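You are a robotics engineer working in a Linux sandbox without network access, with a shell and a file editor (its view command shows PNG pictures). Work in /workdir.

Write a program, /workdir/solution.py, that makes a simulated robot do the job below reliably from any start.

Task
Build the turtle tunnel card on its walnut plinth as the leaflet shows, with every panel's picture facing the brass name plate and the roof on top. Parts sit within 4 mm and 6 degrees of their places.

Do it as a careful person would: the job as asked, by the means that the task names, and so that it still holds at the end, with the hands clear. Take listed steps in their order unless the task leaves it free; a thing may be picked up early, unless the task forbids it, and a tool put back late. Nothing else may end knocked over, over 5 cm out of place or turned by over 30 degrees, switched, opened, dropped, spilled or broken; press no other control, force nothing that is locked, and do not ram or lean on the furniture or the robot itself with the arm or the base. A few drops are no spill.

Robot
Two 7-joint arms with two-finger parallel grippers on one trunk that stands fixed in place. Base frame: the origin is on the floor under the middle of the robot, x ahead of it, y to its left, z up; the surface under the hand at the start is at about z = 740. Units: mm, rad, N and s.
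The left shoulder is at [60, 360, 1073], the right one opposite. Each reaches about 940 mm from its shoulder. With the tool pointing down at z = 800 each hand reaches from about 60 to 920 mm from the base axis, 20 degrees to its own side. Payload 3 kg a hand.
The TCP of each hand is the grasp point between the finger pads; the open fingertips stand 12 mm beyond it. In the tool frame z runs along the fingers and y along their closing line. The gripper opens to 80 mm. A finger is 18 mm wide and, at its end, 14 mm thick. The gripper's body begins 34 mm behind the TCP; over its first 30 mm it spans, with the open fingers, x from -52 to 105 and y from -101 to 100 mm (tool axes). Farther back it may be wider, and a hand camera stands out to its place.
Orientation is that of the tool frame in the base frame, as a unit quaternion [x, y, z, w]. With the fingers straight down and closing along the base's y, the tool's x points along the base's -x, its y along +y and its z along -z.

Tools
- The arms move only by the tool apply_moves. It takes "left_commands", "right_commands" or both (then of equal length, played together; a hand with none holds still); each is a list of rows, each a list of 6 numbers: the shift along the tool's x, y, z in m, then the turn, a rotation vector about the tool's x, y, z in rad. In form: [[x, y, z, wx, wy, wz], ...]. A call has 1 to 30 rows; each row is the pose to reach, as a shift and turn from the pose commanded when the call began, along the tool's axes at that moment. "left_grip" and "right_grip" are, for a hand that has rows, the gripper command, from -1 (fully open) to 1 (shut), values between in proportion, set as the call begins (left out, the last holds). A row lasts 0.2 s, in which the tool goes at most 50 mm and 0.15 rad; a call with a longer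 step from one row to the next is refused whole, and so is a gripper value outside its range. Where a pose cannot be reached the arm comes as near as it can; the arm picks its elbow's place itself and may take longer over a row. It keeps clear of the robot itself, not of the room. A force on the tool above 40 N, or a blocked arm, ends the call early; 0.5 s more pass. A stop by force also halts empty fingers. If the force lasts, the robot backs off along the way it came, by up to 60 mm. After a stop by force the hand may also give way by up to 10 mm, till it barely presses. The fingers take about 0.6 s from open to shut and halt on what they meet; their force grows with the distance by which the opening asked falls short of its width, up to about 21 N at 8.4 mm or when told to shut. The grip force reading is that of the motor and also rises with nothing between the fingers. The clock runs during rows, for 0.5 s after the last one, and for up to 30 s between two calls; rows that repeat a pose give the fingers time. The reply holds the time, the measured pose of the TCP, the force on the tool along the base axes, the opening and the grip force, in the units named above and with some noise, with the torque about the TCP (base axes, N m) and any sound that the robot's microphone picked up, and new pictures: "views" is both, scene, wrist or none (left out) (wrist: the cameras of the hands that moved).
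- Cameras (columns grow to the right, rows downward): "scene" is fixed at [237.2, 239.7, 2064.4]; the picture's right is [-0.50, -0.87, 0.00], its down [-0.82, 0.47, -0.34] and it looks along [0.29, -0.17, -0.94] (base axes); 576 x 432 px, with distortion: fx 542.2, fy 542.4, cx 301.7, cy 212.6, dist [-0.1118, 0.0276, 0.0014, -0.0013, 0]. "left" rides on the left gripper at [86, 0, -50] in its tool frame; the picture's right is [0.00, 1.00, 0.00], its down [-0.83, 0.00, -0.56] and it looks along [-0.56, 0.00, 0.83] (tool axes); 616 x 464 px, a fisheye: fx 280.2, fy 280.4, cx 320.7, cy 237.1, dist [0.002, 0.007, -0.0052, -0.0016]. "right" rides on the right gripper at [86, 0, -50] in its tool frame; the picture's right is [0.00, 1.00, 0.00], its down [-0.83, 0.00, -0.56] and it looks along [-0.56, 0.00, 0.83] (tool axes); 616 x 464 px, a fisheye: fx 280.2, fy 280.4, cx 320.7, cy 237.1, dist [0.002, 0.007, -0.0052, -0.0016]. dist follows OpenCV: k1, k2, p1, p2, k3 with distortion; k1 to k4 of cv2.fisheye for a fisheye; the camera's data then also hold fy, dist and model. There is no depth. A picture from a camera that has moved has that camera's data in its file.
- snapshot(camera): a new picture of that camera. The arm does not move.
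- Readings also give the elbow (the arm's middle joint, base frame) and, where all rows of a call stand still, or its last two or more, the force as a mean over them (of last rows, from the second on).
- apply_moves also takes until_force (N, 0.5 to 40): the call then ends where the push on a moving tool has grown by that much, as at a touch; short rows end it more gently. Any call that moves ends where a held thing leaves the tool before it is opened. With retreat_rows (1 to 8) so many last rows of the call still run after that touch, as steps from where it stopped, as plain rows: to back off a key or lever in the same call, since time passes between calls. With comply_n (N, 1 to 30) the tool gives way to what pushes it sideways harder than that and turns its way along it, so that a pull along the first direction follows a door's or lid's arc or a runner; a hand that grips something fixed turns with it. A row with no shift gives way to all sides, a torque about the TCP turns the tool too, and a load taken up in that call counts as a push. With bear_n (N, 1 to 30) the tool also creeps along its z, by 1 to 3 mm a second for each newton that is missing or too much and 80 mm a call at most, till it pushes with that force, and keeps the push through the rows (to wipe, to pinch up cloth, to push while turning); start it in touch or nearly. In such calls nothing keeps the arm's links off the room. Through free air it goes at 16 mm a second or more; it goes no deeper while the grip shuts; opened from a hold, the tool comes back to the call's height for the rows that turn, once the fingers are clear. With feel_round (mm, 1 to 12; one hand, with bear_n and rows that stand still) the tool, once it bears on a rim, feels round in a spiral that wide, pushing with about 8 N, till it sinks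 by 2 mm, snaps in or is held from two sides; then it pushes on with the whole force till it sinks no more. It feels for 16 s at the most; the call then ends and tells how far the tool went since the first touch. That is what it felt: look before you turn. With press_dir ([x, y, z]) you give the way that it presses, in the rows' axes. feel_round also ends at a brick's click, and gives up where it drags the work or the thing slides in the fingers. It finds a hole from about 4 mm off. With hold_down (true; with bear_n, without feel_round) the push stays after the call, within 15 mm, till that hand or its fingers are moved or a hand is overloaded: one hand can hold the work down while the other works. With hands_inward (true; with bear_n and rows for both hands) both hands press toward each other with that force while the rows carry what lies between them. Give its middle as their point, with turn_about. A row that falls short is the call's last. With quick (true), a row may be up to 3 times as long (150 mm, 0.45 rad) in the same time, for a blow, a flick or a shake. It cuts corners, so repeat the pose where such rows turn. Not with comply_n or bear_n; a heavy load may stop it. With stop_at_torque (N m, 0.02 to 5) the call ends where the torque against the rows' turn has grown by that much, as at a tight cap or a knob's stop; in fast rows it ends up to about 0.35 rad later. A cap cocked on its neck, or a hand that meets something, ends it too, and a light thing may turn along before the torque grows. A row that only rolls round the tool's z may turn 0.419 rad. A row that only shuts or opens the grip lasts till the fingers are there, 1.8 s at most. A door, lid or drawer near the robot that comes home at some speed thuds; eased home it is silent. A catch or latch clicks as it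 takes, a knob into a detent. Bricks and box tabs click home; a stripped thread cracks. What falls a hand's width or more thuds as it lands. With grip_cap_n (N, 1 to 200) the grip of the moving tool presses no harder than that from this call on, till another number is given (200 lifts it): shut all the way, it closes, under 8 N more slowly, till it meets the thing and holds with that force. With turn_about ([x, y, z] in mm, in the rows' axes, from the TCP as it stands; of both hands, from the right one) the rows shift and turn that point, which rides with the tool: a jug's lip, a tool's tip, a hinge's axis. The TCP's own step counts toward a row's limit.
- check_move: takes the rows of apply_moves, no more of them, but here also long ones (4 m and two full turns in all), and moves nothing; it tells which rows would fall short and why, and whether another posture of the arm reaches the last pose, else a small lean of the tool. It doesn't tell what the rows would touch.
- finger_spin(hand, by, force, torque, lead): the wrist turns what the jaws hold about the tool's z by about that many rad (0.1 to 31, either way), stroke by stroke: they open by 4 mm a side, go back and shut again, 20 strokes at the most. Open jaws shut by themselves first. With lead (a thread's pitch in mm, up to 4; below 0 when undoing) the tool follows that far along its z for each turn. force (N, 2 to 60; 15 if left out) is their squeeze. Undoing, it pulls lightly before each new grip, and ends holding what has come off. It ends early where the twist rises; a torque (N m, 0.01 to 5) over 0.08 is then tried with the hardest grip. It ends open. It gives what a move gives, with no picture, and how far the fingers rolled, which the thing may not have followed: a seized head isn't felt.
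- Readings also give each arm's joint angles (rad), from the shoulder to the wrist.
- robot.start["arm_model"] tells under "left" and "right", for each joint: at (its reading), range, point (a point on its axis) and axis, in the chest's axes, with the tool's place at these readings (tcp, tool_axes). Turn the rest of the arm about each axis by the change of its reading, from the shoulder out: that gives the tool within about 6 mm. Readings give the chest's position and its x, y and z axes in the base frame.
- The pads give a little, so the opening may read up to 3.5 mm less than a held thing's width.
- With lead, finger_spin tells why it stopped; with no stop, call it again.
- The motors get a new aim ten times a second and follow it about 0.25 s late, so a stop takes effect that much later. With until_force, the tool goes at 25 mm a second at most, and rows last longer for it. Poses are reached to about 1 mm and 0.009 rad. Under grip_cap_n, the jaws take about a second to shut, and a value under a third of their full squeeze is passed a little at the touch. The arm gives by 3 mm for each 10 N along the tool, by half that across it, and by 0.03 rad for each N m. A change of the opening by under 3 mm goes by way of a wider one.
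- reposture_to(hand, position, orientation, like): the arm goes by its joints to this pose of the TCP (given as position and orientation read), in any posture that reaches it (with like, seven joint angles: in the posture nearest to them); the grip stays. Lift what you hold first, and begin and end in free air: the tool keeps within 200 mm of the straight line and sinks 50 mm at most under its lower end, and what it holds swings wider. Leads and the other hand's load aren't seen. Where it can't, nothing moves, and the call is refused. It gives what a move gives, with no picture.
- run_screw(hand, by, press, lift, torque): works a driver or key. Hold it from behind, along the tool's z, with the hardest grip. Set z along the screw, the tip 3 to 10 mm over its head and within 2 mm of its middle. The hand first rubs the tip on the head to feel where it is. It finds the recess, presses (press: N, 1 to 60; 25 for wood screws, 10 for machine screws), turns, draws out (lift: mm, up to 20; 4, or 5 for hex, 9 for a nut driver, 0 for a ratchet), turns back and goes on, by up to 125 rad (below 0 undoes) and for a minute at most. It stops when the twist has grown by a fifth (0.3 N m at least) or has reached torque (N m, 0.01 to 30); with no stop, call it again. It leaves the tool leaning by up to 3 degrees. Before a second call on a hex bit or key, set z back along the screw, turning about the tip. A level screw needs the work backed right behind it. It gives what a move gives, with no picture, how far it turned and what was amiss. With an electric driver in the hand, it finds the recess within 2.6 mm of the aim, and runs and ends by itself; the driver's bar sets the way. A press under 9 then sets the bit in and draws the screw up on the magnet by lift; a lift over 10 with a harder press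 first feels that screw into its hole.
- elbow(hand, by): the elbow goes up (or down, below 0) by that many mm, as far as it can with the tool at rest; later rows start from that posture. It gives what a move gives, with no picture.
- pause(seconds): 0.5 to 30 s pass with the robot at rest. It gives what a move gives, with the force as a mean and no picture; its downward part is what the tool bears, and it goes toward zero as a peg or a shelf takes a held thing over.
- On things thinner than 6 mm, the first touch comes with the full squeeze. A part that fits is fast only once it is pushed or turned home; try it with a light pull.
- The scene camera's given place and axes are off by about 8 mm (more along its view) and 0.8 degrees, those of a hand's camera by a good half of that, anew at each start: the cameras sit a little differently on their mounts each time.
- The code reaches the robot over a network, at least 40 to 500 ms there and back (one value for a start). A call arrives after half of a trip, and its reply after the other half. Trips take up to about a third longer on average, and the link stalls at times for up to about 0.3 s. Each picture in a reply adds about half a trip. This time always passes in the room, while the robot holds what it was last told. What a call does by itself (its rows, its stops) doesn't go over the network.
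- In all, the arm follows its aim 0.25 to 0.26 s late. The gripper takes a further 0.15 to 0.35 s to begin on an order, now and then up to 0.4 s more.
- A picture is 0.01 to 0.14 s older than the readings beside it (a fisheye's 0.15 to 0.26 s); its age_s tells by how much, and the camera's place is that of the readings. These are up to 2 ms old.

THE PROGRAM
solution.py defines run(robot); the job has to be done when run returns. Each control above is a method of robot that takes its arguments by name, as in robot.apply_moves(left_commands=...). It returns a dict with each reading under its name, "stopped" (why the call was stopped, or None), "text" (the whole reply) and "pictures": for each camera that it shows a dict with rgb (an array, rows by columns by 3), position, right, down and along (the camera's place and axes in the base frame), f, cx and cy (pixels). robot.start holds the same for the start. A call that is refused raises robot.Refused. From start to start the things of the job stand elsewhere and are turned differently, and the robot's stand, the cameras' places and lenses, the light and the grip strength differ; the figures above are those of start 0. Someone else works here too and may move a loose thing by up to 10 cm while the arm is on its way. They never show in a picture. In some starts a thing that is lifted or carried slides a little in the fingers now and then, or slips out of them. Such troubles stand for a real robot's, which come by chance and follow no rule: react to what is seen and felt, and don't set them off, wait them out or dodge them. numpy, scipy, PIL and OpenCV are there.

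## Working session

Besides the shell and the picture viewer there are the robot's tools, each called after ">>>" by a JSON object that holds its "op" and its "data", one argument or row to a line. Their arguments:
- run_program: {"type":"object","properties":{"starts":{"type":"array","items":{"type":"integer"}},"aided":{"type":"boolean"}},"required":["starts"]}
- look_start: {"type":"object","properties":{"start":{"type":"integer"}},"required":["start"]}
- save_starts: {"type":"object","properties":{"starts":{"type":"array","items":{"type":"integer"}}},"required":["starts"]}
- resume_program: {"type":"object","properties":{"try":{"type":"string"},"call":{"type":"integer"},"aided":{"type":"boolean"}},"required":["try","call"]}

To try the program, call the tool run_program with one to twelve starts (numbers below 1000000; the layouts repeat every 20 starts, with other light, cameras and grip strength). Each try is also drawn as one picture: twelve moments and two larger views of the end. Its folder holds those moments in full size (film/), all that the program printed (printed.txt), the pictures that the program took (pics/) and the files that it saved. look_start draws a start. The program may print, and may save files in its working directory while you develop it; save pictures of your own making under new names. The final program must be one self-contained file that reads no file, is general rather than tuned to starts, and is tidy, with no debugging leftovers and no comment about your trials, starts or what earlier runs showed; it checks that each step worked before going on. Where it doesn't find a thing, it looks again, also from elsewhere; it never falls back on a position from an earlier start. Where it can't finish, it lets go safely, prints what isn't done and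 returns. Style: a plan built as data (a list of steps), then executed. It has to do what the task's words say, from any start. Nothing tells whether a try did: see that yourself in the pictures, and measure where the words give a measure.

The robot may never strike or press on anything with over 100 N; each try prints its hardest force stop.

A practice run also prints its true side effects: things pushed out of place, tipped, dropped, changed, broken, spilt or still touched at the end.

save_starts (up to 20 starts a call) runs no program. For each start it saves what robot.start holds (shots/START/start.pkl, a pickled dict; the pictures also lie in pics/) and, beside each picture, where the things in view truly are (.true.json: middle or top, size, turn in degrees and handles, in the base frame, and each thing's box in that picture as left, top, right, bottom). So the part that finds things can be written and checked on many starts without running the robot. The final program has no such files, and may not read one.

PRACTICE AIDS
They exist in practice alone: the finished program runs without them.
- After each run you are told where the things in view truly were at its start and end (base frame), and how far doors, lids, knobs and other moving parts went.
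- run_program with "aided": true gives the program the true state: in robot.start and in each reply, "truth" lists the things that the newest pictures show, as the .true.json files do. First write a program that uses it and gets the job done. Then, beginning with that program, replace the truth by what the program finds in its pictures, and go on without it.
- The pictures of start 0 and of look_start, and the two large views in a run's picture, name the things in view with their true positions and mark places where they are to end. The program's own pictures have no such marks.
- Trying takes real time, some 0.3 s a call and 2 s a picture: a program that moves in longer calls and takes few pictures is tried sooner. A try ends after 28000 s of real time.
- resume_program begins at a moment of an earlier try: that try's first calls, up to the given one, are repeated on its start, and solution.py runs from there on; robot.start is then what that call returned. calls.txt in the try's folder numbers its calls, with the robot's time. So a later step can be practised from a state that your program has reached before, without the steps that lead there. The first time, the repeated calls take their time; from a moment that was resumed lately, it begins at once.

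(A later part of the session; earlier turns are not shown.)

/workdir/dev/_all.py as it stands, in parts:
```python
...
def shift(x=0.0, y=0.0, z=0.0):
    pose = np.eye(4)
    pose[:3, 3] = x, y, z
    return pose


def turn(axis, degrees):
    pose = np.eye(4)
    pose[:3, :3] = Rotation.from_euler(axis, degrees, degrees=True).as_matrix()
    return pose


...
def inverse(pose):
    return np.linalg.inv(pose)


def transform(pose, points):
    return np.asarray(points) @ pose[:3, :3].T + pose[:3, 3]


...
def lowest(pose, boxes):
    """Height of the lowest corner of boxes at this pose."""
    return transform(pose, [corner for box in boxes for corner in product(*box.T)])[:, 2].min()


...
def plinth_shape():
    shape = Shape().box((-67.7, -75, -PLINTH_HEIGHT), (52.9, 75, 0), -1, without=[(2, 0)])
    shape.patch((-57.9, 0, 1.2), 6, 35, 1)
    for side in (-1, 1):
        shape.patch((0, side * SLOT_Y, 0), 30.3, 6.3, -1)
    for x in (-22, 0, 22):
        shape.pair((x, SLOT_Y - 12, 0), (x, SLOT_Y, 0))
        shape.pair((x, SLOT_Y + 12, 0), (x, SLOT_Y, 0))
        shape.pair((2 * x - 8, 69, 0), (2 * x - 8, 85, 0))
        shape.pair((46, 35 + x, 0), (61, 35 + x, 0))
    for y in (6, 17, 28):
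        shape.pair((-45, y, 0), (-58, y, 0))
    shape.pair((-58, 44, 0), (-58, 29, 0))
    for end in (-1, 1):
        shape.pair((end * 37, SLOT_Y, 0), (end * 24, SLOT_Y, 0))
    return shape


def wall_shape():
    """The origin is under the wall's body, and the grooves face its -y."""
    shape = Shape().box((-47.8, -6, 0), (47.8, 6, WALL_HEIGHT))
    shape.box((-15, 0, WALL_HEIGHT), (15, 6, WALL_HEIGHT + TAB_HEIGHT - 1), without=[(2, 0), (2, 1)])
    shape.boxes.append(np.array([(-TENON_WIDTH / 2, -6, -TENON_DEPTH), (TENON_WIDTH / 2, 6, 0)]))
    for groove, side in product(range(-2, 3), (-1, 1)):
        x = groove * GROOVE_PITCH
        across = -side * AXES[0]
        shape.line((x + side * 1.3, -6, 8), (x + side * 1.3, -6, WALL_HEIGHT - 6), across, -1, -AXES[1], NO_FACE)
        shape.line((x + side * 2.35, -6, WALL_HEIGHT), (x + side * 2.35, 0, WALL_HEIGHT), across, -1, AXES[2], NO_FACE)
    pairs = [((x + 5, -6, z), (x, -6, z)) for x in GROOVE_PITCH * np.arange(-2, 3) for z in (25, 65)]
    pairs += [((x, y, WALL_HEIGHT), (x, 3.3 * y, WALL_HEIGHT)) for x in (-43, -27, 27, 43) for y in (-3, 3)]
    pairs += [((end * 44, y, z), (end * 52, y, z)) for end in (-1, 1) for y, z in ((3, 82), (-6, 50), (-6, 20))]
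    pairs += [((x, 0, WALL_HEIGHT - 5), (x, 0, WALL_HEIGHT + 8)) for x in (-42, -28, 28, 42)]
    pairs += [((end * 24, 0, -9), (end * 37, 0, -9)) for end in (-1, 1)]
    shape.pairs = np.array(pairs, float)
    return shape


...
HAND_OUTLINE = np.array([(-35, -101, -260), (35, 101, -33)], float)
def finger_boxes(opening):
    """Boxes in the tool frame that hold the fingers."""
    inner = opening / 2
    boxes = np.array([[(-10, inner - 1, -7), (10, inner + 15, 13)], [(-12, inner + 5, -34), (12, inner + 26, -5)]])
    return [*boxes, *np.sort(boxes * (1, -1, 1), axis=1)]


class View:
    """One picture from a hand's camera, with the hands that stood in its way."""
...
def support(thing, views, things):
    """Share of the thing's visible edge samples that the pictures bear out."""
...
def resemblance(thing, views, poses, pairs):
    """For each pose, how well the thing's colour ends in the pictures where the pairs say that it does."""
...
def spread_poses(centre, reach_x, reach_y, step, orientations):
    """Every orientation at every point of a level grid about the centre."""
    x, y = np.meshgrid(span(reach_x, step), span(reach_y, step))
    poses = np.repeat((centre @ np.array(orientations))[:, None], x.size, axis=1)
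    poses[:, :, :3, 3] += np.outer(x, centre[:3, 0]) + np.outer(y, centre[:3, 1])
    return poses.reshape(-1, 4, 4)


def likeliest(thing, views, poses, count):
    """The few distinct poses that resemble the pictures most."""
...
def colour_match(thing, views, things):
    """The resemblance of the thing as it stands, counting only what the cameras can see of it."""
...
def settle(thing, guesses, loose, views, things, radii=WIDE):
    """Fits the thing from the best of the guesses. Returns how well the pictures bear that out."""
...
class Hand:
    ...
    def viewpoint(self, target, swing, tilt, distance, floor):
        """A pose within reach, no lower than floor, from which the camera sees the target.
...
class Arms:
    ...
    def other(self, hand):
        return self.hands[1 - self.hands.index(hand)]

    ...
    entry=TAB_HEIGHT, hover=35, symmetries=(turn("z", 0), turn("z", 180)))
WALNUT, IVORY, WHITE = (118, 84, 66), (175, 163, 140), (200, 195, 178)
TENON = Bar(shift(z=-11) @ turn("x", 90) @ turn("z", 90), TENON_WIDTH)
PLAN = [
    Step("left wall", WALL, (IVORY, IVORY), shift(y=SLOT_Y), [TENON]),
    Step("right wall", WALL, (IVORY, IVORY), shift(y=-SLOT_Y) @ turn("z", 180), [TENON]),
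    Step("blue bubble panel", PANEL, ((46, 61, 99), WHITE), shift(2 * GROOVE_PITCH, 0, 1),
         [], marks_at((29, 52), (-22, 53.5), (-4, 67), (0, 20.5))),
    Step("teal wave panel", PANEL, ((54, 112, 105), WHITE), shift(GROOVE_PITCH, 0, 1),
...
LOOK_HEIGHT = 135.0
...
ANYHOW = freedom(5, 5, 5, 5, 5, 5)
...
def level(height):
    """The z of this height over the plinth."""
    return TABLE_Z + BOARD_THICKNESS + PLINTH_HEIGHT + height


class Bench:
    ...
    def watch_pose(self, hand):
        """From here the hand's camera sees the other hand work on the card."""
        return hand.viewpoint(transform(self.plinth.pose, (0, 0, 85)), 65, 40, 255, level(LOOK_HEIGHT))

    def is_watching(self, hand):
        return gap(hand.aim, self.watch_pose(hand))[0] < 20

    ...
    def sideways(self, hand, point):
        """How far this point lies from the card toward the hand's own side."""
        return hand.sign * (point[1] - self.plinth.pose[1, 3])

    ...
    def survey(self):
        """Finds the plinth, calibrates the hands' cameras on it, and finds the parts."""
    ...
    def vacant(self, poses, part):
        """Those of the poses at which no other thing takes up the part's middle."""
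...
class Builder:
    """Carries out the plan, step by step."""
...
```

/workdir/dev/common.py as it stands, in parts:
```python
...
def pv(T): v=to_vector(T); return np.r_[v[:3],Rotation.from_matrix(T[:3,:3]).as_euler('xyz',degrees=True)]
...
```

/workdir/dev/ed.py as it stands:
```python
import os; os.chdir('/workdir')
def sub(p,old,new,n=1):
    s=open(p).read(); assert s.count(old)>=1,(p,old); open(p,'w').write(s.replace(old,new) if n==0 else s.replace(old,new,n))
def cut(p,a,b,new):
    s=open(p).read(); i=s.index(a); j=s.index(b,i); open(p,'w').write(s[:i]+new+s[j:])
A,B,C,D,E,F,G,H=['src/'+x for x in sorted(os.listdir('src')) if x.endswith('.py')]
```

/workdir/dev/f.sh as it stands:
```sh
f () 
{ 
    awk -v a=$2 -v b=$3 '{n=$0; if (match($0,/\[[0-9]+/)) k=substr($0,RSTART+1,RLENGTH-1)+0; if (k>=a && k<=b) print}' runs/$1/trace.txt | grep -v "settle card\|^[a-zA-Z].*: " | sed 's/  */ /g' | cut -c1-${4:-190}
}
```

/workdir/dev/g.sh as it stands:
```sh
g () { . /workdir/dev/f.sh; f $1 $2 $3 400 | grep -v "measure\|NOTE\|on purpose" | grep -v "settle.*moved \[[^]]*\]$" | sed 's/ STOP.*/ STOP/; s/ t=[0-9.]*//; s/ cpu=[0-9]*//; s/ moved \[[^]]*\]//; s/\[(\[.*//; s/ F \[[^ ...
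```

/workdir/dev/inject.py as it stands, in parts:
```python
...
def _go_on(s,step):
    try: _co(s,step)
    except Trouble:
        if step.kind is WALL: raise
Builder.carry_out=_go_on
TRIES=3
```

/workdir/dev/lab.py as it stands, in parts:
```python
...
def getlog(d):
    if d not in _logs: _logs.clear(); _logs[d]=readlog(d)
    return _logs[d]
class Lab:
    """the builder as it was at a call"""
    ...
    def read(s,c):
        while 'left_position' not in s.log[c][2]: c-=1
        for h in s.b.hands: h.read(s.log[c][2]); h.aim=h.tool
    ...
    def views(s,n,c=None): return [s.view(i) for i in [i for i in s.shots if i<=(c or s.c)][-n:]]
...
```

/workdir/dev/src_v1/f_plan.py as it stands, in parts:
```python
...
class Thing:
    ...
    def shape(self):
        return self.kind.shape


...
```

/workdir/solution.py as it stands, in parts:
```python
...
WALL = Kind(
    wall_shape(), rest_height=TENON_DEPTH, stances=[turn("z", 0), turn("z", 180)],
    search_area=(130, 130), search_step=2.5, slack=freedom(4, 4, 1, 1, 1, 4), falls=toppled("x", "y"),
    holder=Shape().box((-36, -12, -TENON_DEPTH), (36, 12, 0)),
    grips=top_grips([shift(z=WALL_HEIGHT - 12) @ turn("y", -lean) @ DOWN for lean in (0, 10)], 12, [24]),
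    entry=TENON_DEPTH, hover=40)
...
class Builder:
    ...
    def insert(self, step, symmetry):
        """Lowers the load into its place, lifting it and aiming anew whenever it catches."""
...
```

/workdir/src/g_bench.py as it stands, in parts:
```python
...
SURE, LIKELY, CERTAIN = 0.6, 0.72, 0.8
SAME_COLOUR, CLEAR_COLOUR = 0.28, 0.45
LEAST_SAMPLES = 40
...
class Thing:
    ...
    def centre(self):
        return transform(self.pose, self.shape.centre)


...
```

View /tmp/m.png

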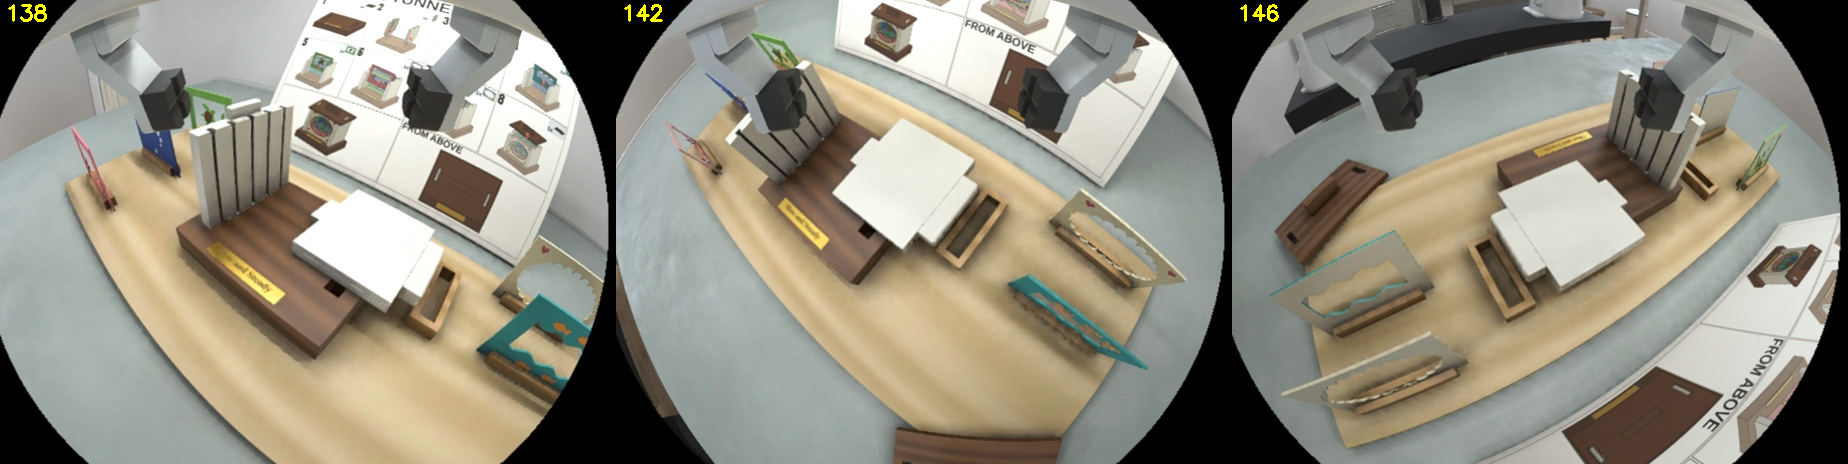

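```bash
cd /workdir/dev; cat > t64.py <<'E'
from lab import *
import time
for d,c,tc in (('069_start35',146,(765,-127,781)),('069_start37',145,(666,-27,781))):
  L=Lab(d,c); b=L.b; step=PLAN[1]; part=b.parts[step]; part.pose=None; vs=L.views(4)
  falls=[f@shift(*-part.shape.centre) for f in step.kind.falls]; st=[shift(z=-lowest(f,part.shape.boxes))@f for f in falls]
  P=b.vacant(spread_poses(shift(tc[0]+7,tc[1]-42,level(0))@turn('z',180),110,110,5,st),part)
  t=time.time(); G=likeliest(part,vs,P,8); print(time.time()-t,len(part.shape.pairs))
  for g in G:
    r=resemblance(part,vs,g[None],part.shape.pairs)[0]; s=settle(part,[g],ANYHOW,vs,b.things); print(transform(g,part.shape.centre).round(),pv(g)[3:].round(),'%.2f sup %.2f col %.2f'%(r,s,colour_match(part,vs,b.things)))
E
timeout 500 python t64.py
```

```text
3.7430591583251953 30
[747. -59. 825.] [-30.   0. 120.] 0.37 sup 0.26 col 0.35
[802. -59. 830.] [-15.   0. 158.] 0.36 sup 0.36 col 0.36
[ 797. -259.  825.] [  30.    0. -150.] 0.35 sup 0.23 col 0.33
[752. -59. 825.] [ 30.   0. 172.] 0.37 sup 0.37 col 0.33
[ 802. -259.  815.] [  50.    0. -150.] 0.35 sup 0.27 col 0.29
[752. -59. 825.] [ -30.    0. -113.] 0.32 sup 0.24 col 0.33
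[757. -59. 825.] [-30.   0. 113.] 0.36 sup 0.28 col 0.33
[732. -59. 825.] [ 30.   0. 158.] 0.34 sup 0.31 col 0.34
3.8595659732818604 30
[668. -24. 787.] [100.   0. 180.] 0.45 sup 0.87 col 0.53
[668. -24. 780.] [ 90.   0. 180.] 0.42 sup 0.87 col 0.53
[783. -14. 830.] [ -4.   0. 150.] 0.30 sup 0.35 col 0.22
[723.  -9. 780.] [ -90.    0. -158.] 0.33 sup 0.16 col 0.31
[773.   1. 830.] [ -4.   0. 120.] 0.34 sup 0.33 col 0.21
[783. -19. 822.] [-90.  75. 158.] 0.33 sup 0.19 col 0.27
[783.  -9. 830.] [ -4.   0. 105.] 0.32 sup 0.50 col 0.25
[768.  -9. 830.] [  4.   0. 120.] 0.36 sup 0.39 col 0.27
```

```bash
cd /workdir/dev; python - <<'E'
from ed import *
sub(B,'''for end in (-1, 1) for y, z in ((3, 82), (-6, 50), (-6, 20))]''','''for end in (-1, 1)
              for y, z in ((3, 82), (-6, 50), (-6, 20), (0, 68), (0, 35), (0, 8))]''')
sub(B,'''    pairs += [((end * 24, 0, -9), (end * 37, 0, -9)) for end in (-1, 1)]
''','''    pairs += [((end * x, 0, z), (end * 39, 0, -9)) for end in (-1, 1) for x, z in ((24, -9), (39, 6))]
    pairs += [((x, 0, -9), (x, 0, -23)) for x in (-20, 20)]
''')
sub(F,'(175, 163, 140)','(185, 176, 156)')
cut(G,'''        return hand.viewpoint(transform(self.plinth.pose, (0, 0, 85))''','''    def is_watching''','''        target = transform(self.plinth.pose, (0, 0, 85))
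        target[1] += hand.sign * max(0, self.sideways(hand, self.arms.other(hand).aim[:3, 3]))
        return hand.viewpoint(target, 65, 40, 255, level(LOOK_HEIGHT))

''')
E
cat > t65.py <<'E'
# replay of the survey
from lab import *
class Replay:
    Refused=KeyError
    def __init__(s,log): s.log=log; s.start=log[0][2]; s.shots=iter([i for i,e in enumerate(log) if e[0]=='snapshot'])
for d in sys.argv[1:]:
    log=getlog(d); R=Replay(log); B=Builder(R); b=B.bench; b.go=lambda *a:None
    def look(hand):
        i=next(R.shots); j=i
        while 'left_position' not in log[j][2]: j-=1
        for h in b.hands: h.read(log[j][2])
        p=dict(log[i][2]['pictures'][hand.side]); p['rgb']=cv2.imdecode(p['rgb'],1)
        return View(p,hand,[(x.tool,[HAND_OUTLINE,*finger_boxes(x.opening)]) for x in b.hands])
    B.arms.look=look; out=[]; rec=b.recognise
    def r(part,g,sl,views,*a):
        ok=rec(part,g,sl,views,*a); out.append('%.2f/%.2f'%(support(part,views,b.things),colour_match(part,views,b.things)) if ok else 'NONE'); return ok
    b.recognise=r; b.survey()
    print(d,*out,[pv(inverse(b.plinth.pose)@b.parts[s].pose)[[0,1,5]].round() for s in PLAN[:2]])
E
timeout 500 python t64.py | cut -c1-90 | sed -n '1,4p;10,13p'; timeout 570 python t65.py 068_start3{0,1,2,3} 069_start3{4,5,6,7}
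```

```text
4.128479242324829 40
[ 767. -124.  787.] [100.   0. 180.] 0.43 sup 0.86 col 0.42
[ 767. -124.  780.] [ 90.   0. 180.] 0.41 sup 0.86 col 0.42
[ 762. -124.  790.] [  80.    0. -172.] 0.36 sup 0.85 col 0.42
3.9546756744384766 40
[668. -24. 787.] [100.   0. 180.] 0.55 sup 0.87 col 0.64
[668. -24. 780.] [ 90.   0. 180.] 0.54 sup 0.87 col 0.64
[673. -29. 780.] [-90.   0. -90.] 0.40 sup 0.25 col 0.41
068_start30 0.94/0.48 0.89/0.53 0.97/0.61 0.96/0.54 0.98/0.76 0.85/0.42 0.92/0.53 0.81/0.77 [array([ 35., 124.,  -0.]), array([  35., -124.,  180.])]
068_start31 0.94/0.50 0.93/0.55 0.97/0.62 0.95/0.67 0.99/0.81 0.89/0.44 0.91/0.58 0.86/0.80 [array([ 35., 124.,  -0.]), array([  35., -124.,  180.])]
068_start32 0.91/0.50 0.91/0.52 0.97/0.58 0.97/0.60 0.98/0.74 0.89/0.42 0.91/0.56 0.83/0.73 [array([ 36., 125.,  -0.]), array([  35., -124., -180.])]
068_start33 0.83/0.47 0.83/0.53 0.97/0.69 0.95/0.64 0.97/0.76 0.85/0.45 0.94/0.56 0.85/0.88 [array([ 35., 124.,  -0.]), array([  35., -124., -180.])]
069_start34 0.92/0.50 0.91/0.54 0.96/0.64 0.92/0.64 0.98/0.77 0.89/0.48 0.90/0.57 0.87/0.74 [array([ 35., 124.,  -0.]), array([  35., -124.,  180.])]
069_start35 0.91/0.51 0.86/0.52 0.98/0.69 0.96/0.64 0.98/0.80 0.93/0.54 0.90/0.56 0.80/0.73 [array([ 36., 124.,  -0.]), array([  35., -124., -180.])]
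069_start36 0.94/0.51 0.95/0.54 0.97/0.63 0.95/0.64 0.98/0.78 0.87/0.51 0.91/0.57 0.85/0.79 [array([ 36., 124.,  -0.]), array([  35., -124.,  180.])]
069_start37 0.92/0.45 0.93/0.52 0.97/0.62 0.98/0.49 0.99/0.77 0.88/0.46 0.91/0.49 0.82/0.77 [array([ 35., 124.,  -0.]), array([  35., -124.,  180.])]
```

```bash
cd /workdir; sed -i 's/SAME_COLOUR, CLEAR_COLOUR = 0.28, 0.45/SAME_COLOUR, CLEAR_COLOUR = 0.28, 0.4/' src/g_bench.py; python - <<'E'
import sys; sys.path.insert(0,'dev')
from ed import *
sub('dev/inject.py',"        if step.kind is WALL: raise\n","        if step.kind is WALL: raise\n        p=s.bench.parts[step]\n        if p.pose is not None and p.centre[2]>880: p.pose=None\n")
sub('dev/inject.py',"TRIES=3","TRIES=4")
E
{ cat src/*.py dev/rec.py dev/inject.py; echo "SEED=3; RANGE=(-0.55,0.5); WHICH=lambda r:['blue','teal','green','pink','cream','roof']"; } > solution.py; python -c "import solution"
```

```text
(no output)
```

>>> {"op": "run_program", "data": {
  "starts": [35,39,41,43],
  "aided": true
}}

```text
start 35: the program ran to its end; ended at 914 s after 551 calls; force stops 0; side effects: none; picture: runs/070_start35/film.png
truly, at the start (base frame, mm): grooved side wall middle [772.0, 54.0, 805.0], turned -90.0 degrees; grooved side wall middle [772.0, -194.0, 805.0], turned 90.0 degrees; cream window panel middle [820.0, -302.0, 791.0], turned -90.0 degrees; pink coral panel middle [639.0, 162.0, 791.0], turned -90.0 degrees; green turtle panel middle [820.0, 162.0, 791.0], turned -90.0 degrees; teal wave panel middle [750.0, -302.0, 791.0], turned -90.0 degrees; blue bubble panel middle [730.0, 162.0, 791.0], turned -90.0 degrees; walnut roof middle [590.0, -342.0, 763.0], turned -57.0 degrees; walnut plinth middle [730.0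, -70.0, 763.0], turned -90.0 degrees; tunnel card board middle [727.0, -70.0, 752.0], turned -90.0 degrees
truly, at the end (base frame, mm): grooved side wall middle [741.0, -13.0, 813.0], turned -90.0 degrees; grooved side wall middle [741.0, -127.0, 813.0], turned 90.0 degrees; cream window panel middle [705.0, -71.0, 815.0], turned -90.0 degrees; pink coral panel middle [723.0, -71.0, 815.0], turned -90.0 degrees; green turtle panel middle [741.0, -70.0, 815.0], turned -90.0 degrees; teal wave panel middle [759.0, -69.0, 815.0], turned -90.0 degrees; walnut roof middle [742.0, -71.0, 871.0], turned -90.0 degrees
SAY drop blue  u=-0.41 [107] [([729.0, 162.0, 791.0], -90.0, 6)]
SAY drop teal  u=-0.37 [177] [([749.0, -299.0, 791.0], -90.0, 6)]
SAY drop green u=0.22 [244] [([769.0, 140.0, 759.0], -90.0, 80)]
SAY drop pink  u=-0.50 [339] [([642.0, 160.0, 791.0], -90.0, 0)]
SAY drop cream u=-0.40 [409] [([777.0, -302.0, 764.0], -90.0, 90)]
SAY drop roof u=-0.23 [499] [([576.0, -341.0, 762.0], -57.0, 6)]

start 39: the program ran to its end; ended at 1367 s after 769 calls; force stops 0; side effects: none; picture: runs/070_start39/film.png
truly, at the start (base frame, mm): grooved side wall middle [672.0, 104.0, 805.0], turned -90.0 degrees; grooved side wall middle [672.0, -144.0, 805.0], turned 90.0 degrees; cream window panel middle [720.0, -252.0, 791.0], turned -90.0 degrees; pink coral panel middle [539.0, 212.0, 791.0], turned -90.0 degrees; green turtle panel middle [720.0, 212.0, 791.0], turned -90.0 degrees; teal wave panel middle [650.0, -252.0, 791.0], turned -90.0 degrees; blue bubble panel middle [630.0, 212.0, 791.0], turned -90.0 degrees; walnut roof middle [512.0, -202.0, 764.0], turned -18.0 degrees; walnut plinth middle [630.0, -20.0, 763.0], turned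 -90.0 degrees; tunnel card board middle [627.0, -20.0, 752.0], turned -90.0 degrees; tunnel card leaflet middle [892.0, -20.0, 873.0], turned -90.0 degrees
truly, at the end (base frame, mm): grooved side wall middle [639.0, 38.0, 813.0], turned -92.0 degrees; grooved side wall middle [636.0, -75.0, 813.0], turned 89.0 degrees; cream window panel middle [601.0, -18.0, 815.0], turned -91.0 degrees; pink coral panel middle [503.0, 191.0, 754.0], turned -90.0 degrees; green turtle panel middle [638.0, -19.0, 815.0], turned -91.0 degrees; teal wave panel middle [655.0, -18.0, 815.0], turned -91.0 degrees; walnut roof middle [638.0, -18.0, 870.0], turned -91.0 degrees
SAY drop blue  u=-0.12 [127] [([589.0, 167.0, 764.0], -83.0, 90)]
SAY drop teal  u=0.08 [276] [([612.0, -217.0, 762.0], -92.0, 94)]
SAY drop green u=0.23 [364] [([672.0, 197.0, 759.0], -90.0, 81)]
SAY drop pink  u=0.24 [456] [([502.0, 192.0, 753.0], -90.0, 108)]
[492] TROUBLE the fingers did not get hold of the part
[527] TROUBLE the fingers did not get hold of the part
[564] TROUBLE the fingers did not get hold of the part
[570] TROUBLE the pink coral panel could not be placed
SAY drop cream u=0.21 [586] [([682.0, -248.0, 764.0], -90.0, 90)]
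[625] TROUBLE a move was stopped: stopped in row 21 (right hand): the held thing left the 
SAY drop roof u=-0.44 [715] [([511.0, -203.0, 764.0], -18.0, 0)]

start 41: the program ran to its end; ended at 1455 s after 750 calls; force stops 0; side effects: none; picture: runs/070_start41/film.png
truly, at the start (base frame, mm): grooved side wall middle [672.0, 204.0, 805.0], turned -90.0 degrees; grooved side wall middle [672.0, -44.0, 805.0], turned 90.0 degrees; cream window panel middle [720.0, -152.0, 791.0], turned -90.0 degrees; pink coral panel middle [539.0, 312.0, 791.0], turned -90.0 degrees; green turtle panel middle [720.0, 312.0, 791.0], turned -90.0 degrees; teal wave panel middle [650.0, -152.0, 791.0], turned -90.0 degrees; blue bubble panel middle [630.0, 312.0, 791.0], turned -90.0 degrees; walnut roof middle [458.0, -32.0, 761.0], turned 162.0 degrees; walnut plinth middle [629.0, 80.0, 763.0], turned -90.0 degrees; tunnel card board middle [627.0, 80.0, 752.0], turned -90.0 degrees; tunnel card leaflet middle [892.0, 80.0, 873.0], turned -90.0 degrees
truly, at the end (base frame, mm): grooved side wall middle [639.0, 137.0, 813.0], turned -89.0 degrees; grooved side wall middle [641.0, 23.0, 813.0], turned 91.0 degrees; cream window panel middle [604.0, 79.0, 815.0], turned -89.0 degrees; pink coral panel middle [622.0, 79.0, 815.0], turned -89.0 degrees; green turtle panel middle [746.0, 312.0, 757.0], turned -90.0 degrees; teal wave panel middle [658.0, 80.0, 815.0], turned -89.0 degrees; walnut roof middle [641.0, 80.0, 870.0], turned 91.0 degrees
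SAY drop blue  u=0.33 [105] [([608.0, 272.0, 761.0], -102.0, 100)]
SAY drop teal  u=-0.13 [230] [([605.0, -153.0, 758.0], -90.0, 99)]
SAY drop green u=-0.34 [317] [([742.0, 313.0, 758.0], -90.0, 116)]
[385] TROUBLE the other hand cannot take the part over
[425] TROUBLE the fingers did not get hold of the part
[492] TROUBLE the other hand cannot take the part over
[506] TROUBLE the green turtle panel could not be placed
SAY drop pink  u=0.06 [521] [([525.0, 282.0, 761.0], -89.0, 103)]
SAY drop cream u=0.03 [605] [([671.0, -131.0, 761.0], -87.0, 79)]
SAY drop roof u=0.42 [696] [([506.0, -8.0, 764.0], 142.0, 0)]

start 43: the program ran to its end; ended at 1385 s after 650 calls; force stops 0; side effects: none; picture: runs/070_start43/film.png
truly, at the start (base frame, mm): grooved side wall middle [722.0, 254.0, 805.0], turned -90.0 degrees; grooved side wall middle [722.0, 6.0, 805.0], turned 90.0 degrees; cream window panel middle [769.0, -102.0, 791.0], turned -90.0 degrees; pink coral panel middle [590.0, 362.0, 791.0], turned -90.0 degrees; green turtle panel middle [770.0, 362.0, 791.0], turned -90.0 degrees; teal wave panel middle [700.0, -102.0, 791.0], turned -90.0 degrees; blue bubble panel middle [680.0, 362.0, 791.0], turned -90.0 degrees; walnut roof middle [541.0, -117.0, 763.0], turned -4.0 degrees; walnut plinth middle [679.0, 130.0, 763.0], turned -90.0 degrees; tunnel card board middle [677.0, 130.0, 752.0], turned -90.0 degrees; tunnel card leaflet middle [942.0, 130.0, 873.0], turned -90.0 degrees
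truly, at the end (base frame, mm): grooved side wall middle [690.0, 185.0, 813.0], turned -88.0 degrees; grooved side wall middle [693.0, 72.0, 813.0], turned 92.0 degrees; cream window panel middle [655.0, 126.0, 815.0], turned -88.0 degrees; pink coral panel middle [673.0, 127.0, 815.0], turned -88.0 degrees; green turtle panel middle [691.0, 129.0, 815.0], turned -88.0 degrees; teal wave panel middle [709.0, 130.0, 815.0], turned -88.0 degrees; walnut roof middle [691.0, 129.0, 870.0], turned -88.0 degrees
SAY drop blue  u=0.22 [105] [([640.0, 340.0, 758.0], -90.0, 99)]
SAY drop teal  u=0.13 [238] [([704.0, -87.0, 791.0], -90.0, 4)]
SAY drop green u=0.03 [306] [([722.0, 338.0, 759.0], -90.0, 80)]
[344] TROUBLE a move was stopped: stopped in row 11 (left hand): the held thing left the t
SAY drop pink  u=-0.34 [434] [([594.0, 365.0, 791.0], -90.0, 3)]
SAY drop cream u=-0.38 [503] [([726.0, -101.0, 764.0], -91.0, 90)]
SAY drop roof u=-0.18 [595] [([525.0, -118.0, 762.0], -3.0, 6)]
```

```bash
cd /workdir; . dev/g.sh; g 070_start39 456 570 | grep -v "plausible\|orient"; echo; g 070_start41 317 506 | grep -v "plausible"; echo; g 070_start39 586 660 | grep -v "plausible\|orient"; echo;  g 070_start43 306 380 | grep -v "plausible\|orient"; cd dev; timeout 200 python lab.py 070_start39 478 489 524 561; mv /tmp/m.png /tmp/a.png; timeout 200 python lab.py 070_start41 338 358 361 369 422 468
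```

```text
SAY drop pink u=0.24 [456] 
 [481] settle pink coral [ -92.65 207.64 -5.28 -179.32 -71.88 -179.47] sup 0.86 col 0.70 c [511.54 191.34 756.35] 
== pink coral panel [481] left [ 3.8 -49.5 45.76 0. -71.89 0. ] 8
 [489] settle pink coral [ -92.76 207.67 -5.25 -179.43 -71.86 -179.36] sup 0.85 col 0.71 c [511.43 191.38 756.37] 
 [491] left at [505.1 142.2 770.7] w 19.5 STOP
 [492] TROUBLE the fingers did not get hold of the part
 [516] settle pink coral [ -92.9 206.7 -5.37 179.85 -72.12 -178.6 ] sup 0.83 col 0.71 c [511.18 190.46 756.42] 
== pink coral panel [516] left [ 3.85 -28. 69.4 -74. 0. 90.05] 8
 [524] settle pink coral [ -92.88 206.91 -5.21 179.8 -71.95 -178.47] sup 0.82 col 0.72 c [511.23 190.62 756.48] 
 [526] left at [482. 162. 768.1] w 26.8 STOP
 [527] TROUBLE the fingers did not get hold of the part
 [551] settle pink coral [ -92.61 207.48 -5.24 179.69 -72.13 -178.36] sup 0.83 col 0.71 c [511.36 190.67 756.56] 
== pink coral panel [551] left [ 3.94 8.7 10.5 -90. 0. 100.1 ] 8
 [559] settle pink coral [ -92.54 207.48 -5.18 179.58 -72.04 -178.21] sup 0.83 col 0.71 c [511.45 190.66 756.56] 
 [561] left at [535.1 200.8 779.6] w 28.6 STOP
 [562] left at [535.1 200.9 779.7] w 0.0 
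 [564] TROUBLE the fingers did not get hold of the part
 [570] TROUBLE the pink coral panel could not be placed
== cream window panel [570] right [ 0. 0. 75.5 180. 0. -90. ] 22

SAY drop green u=-0.34 [317] 
 [339] settle green turt [ 68.77 232.42 0.35 179.79 64.5 179.88] sup 1.00 col 0.72 c [742.13 312.52 756.9 ] 
 [339] orient green [] [0.36 0.2 ] turned [-0. 0. -0.]
== green turtle panel [339] left [-3.85 48.5 39.93 0. 74.49 0. ] 8
 [346] settle green turt [ 68.69 232.39 0.3 179.94 64.32 -179.97] sup 0.99 col 0.72 c [742. 312.48 756.74] 
 [348] left at [744.1 359.9 764.6] w 20.7 STOP
 [349] left at [744.1 359.9 764.6] w 12.6 
 [360] settle green turt [-118.31 34.02 220.33 1.1 20.85 -102.65] sup 0.59 col 0.24 c [ 514.99 100.48 1031.52] 
 [368] settle green turt [-129.05 48.42 224.71 -19.73 42.36 -106.55] sup 0.45 col 0.37 c [ 513.85 100.43 1026.35] 
 [377] settle green turt [-115.04 47.11 210.11 -3.42 13.74 -132.46] sup 0.48 col 0.35 c [ 517.5 118.68 1022.71] 
 [385] settle green turt [-127.3 8.09 216.35 -6.5 4.8 -85.39] sup 0.52 col 0.29 c [ 514.65 85.32 1029.78] 
 [385] TROUBLE the other hand cannot take the part over
 [391] left at [748.1 360.7 784.3] w 12.6 
 [392] left at [744. 361. 764.6] w 12.6 
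 [415] settle green turt [ 237.84 157.67 -26.12 -157.77 -89.25 157.94] sup 0.71 col 0.55 c [835.22 236.87 747.16] 
 [415] settle green turt [ 238.61 160.35 -15.34 -135.76 -80.69 138.32] sup 0.66 col 0.54 c [836.32 237.64 753.79] 
 [415] settle green turt [ 69.73 231.31 -0.73 179.55 65.38 179.77] sup 0.99 col 0.77 c [743.63 311.01 756.38] 
 [415] orient green [] [0.39 0.16] turned [ 0. 0. -0.]
== green turtle panel [415] left [-3.85 31.51 69.4 74. 0. 89.8 ] 8
 [422] settle green turt [ 69.79 231.28 -0.66 179.48 65.36 179.67] sup 0.99 col 0.74 c [743.69 310.96 756.43] 
 [424] left at [774.5 342.2 759.9] w 27.1 STOP
 [425] TROUBLE the fingers did not get hold of the part
 [446] settle green turt [ 238.03 156.72 -26.43 -167.64 -89.64 167.78] sup 0.70 col 0.54 c [835.45 236.68 747.09] 
 [446] settle green turt [ 237.58 157.93 -23.05 -168.64 -88.62 168.79] sup 0.72 col 0.55 c [835.01 237.88 749.76] 
 [446] settle green turt [ 70.11 230.51 -0.58 179.5 65.5 179.59] sup 0.99 col 0.72 c [744. 310.73 756.6 ] 
 [446] orient green [] [0.33 0.13] turned [0. 0. 0.]
== green turtle panel [446] left [-3.64 48.5 39.34 0. 65.5 0. ] 8
 [453] settle green turt [ 70.13 230.55 -0.72 179.84 65.39 179.91] sup 0.99 col 0.69 c [743.99 310.74 756.39] 
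 [455] left at [743.4 359.6 763.5] w 20.6 STOP
 [456] left at [743.4 359.5 763.5] w 12.1 
 [467] settle green turt [-115.23 26.31 193.07 15.61 -0.56 -104.04] sup 0.53 col 0.30 c [ 511.78 109.65 1005.42] 
 [475] settle green turt [-144.22 31.24 221.36 -19.47 25.81 -100.63] sup 0.52 col 0.36 c [ 503.2 93.01 1029.14] 
 [484] settle green turt [-111.81 35.97 191.67 17.12 10.2 -121.16] sup 0.62 col 0.32 c [ 511.97 116.63 1003.12] 
 [492] settle green turt [-117.47 13.6 195.62 19.04 -6.41 -112.15] sup 0.48 col 0.30 c [ 509.38 102.79 1007.03] 
 [492] TROUBLE the other hand cannot take the part over
 [499] left at [742.7 358.8 784.2] w 12.1 
 [500] left at [743.3 359.2 763.4] w 12.1 
 [506] TROUBLE the green turtle panel could not be placed
== pink coral panel [506] left [ 0. 0. 75.5 180. 0. 90. ] 22

SAY drop cream u=0.21 [586] 
 [610] settle cream wind [ 89.15 -228.6 -10.07 167.19 -89.82 -166.25] sup 0.99 col 0.95 c [ 681.95 -248.59 763.88] 
== cream window panel [610] right [ 4. 45. 40.49 0. -89.83 0. ] 8
 [618] settle cream wind [ 89.31 -228.6 -10.59 2.03 -89.73 -1.07] sup 0.99 col 0.94 c [ 682.12 -248.61 763.68] 
 [620] right at [ 682.6 -204.4 766.4] w 27.9 
 [621] right at [ 682.6 -204.4 766.4] w 19.0 
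 [625] right at [ 681.4 -203.4 1004.3] w 0.3 STOP
 [646] settle cream wind [ 79.76 -166.28 -9.29 70.43 -88.73 -65.35] sup 0.97 col 0.92 c [ 674.04 -188.99 765.09] 
== cream window panel [646] right [ 4. -45. 40.53 180. -89.56 180. ] 8
 [654] settle cream wind [ 79.59 -166.77 -8.91 78.28 -88.82 -73.18] sup 0.98 col 0.92 c [ 673.86 -189.49 765.33] 
 [656] right at [ 676. -235. 768.8] w 27.9 
 [657] right at [ 676. -235. 768.8] w 19.0 

SAY drop green u=0.03 [306] 
 [331] settle green turt [ 76.03 208.09 -23.25 -0.15 -81.13 0. ] sup 0.89 col 0.84 c [724.2 337.94 757.35] 
== green turtle panel [331] left [ 4. 48.5 40.92 0. -88.86 0. ] 8
 [338] settle green turt [ 74.28 208.31 -22.24 0.02 -80.22 -0.25] sup 0.99 col 0.96 c [722.55 338.21 758.98] 
 [340] left at [722.7 386.8 764.6] w 21.2 
 [341] left at [723.3 386.9 765. ] w 12.1 
 [344] left at [727.2 386.6 884.6] w 0.1 STOP
 [368] settle green turt [ 78.95 222.04 -10.31 105.93 -89.88 -113.14] sup 0.98 col 0.97 c [727.01 357.06 764.1 ] 
== green turtle panel [368] left [ 3.94 32.2 70.5 -90. 0. 100.11] 8
 [375] settle green turt [ 79.01 221.93 -10.16 56.65 -89.82 -63.85] sup 0.99 col 0.96 c [727.07 356.94 764.34] 
 [377] left at [701.8 394. 776.4] w 26.9 STOP
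 [378] left at [700.5 394.1 776.5] w 18.2 
```

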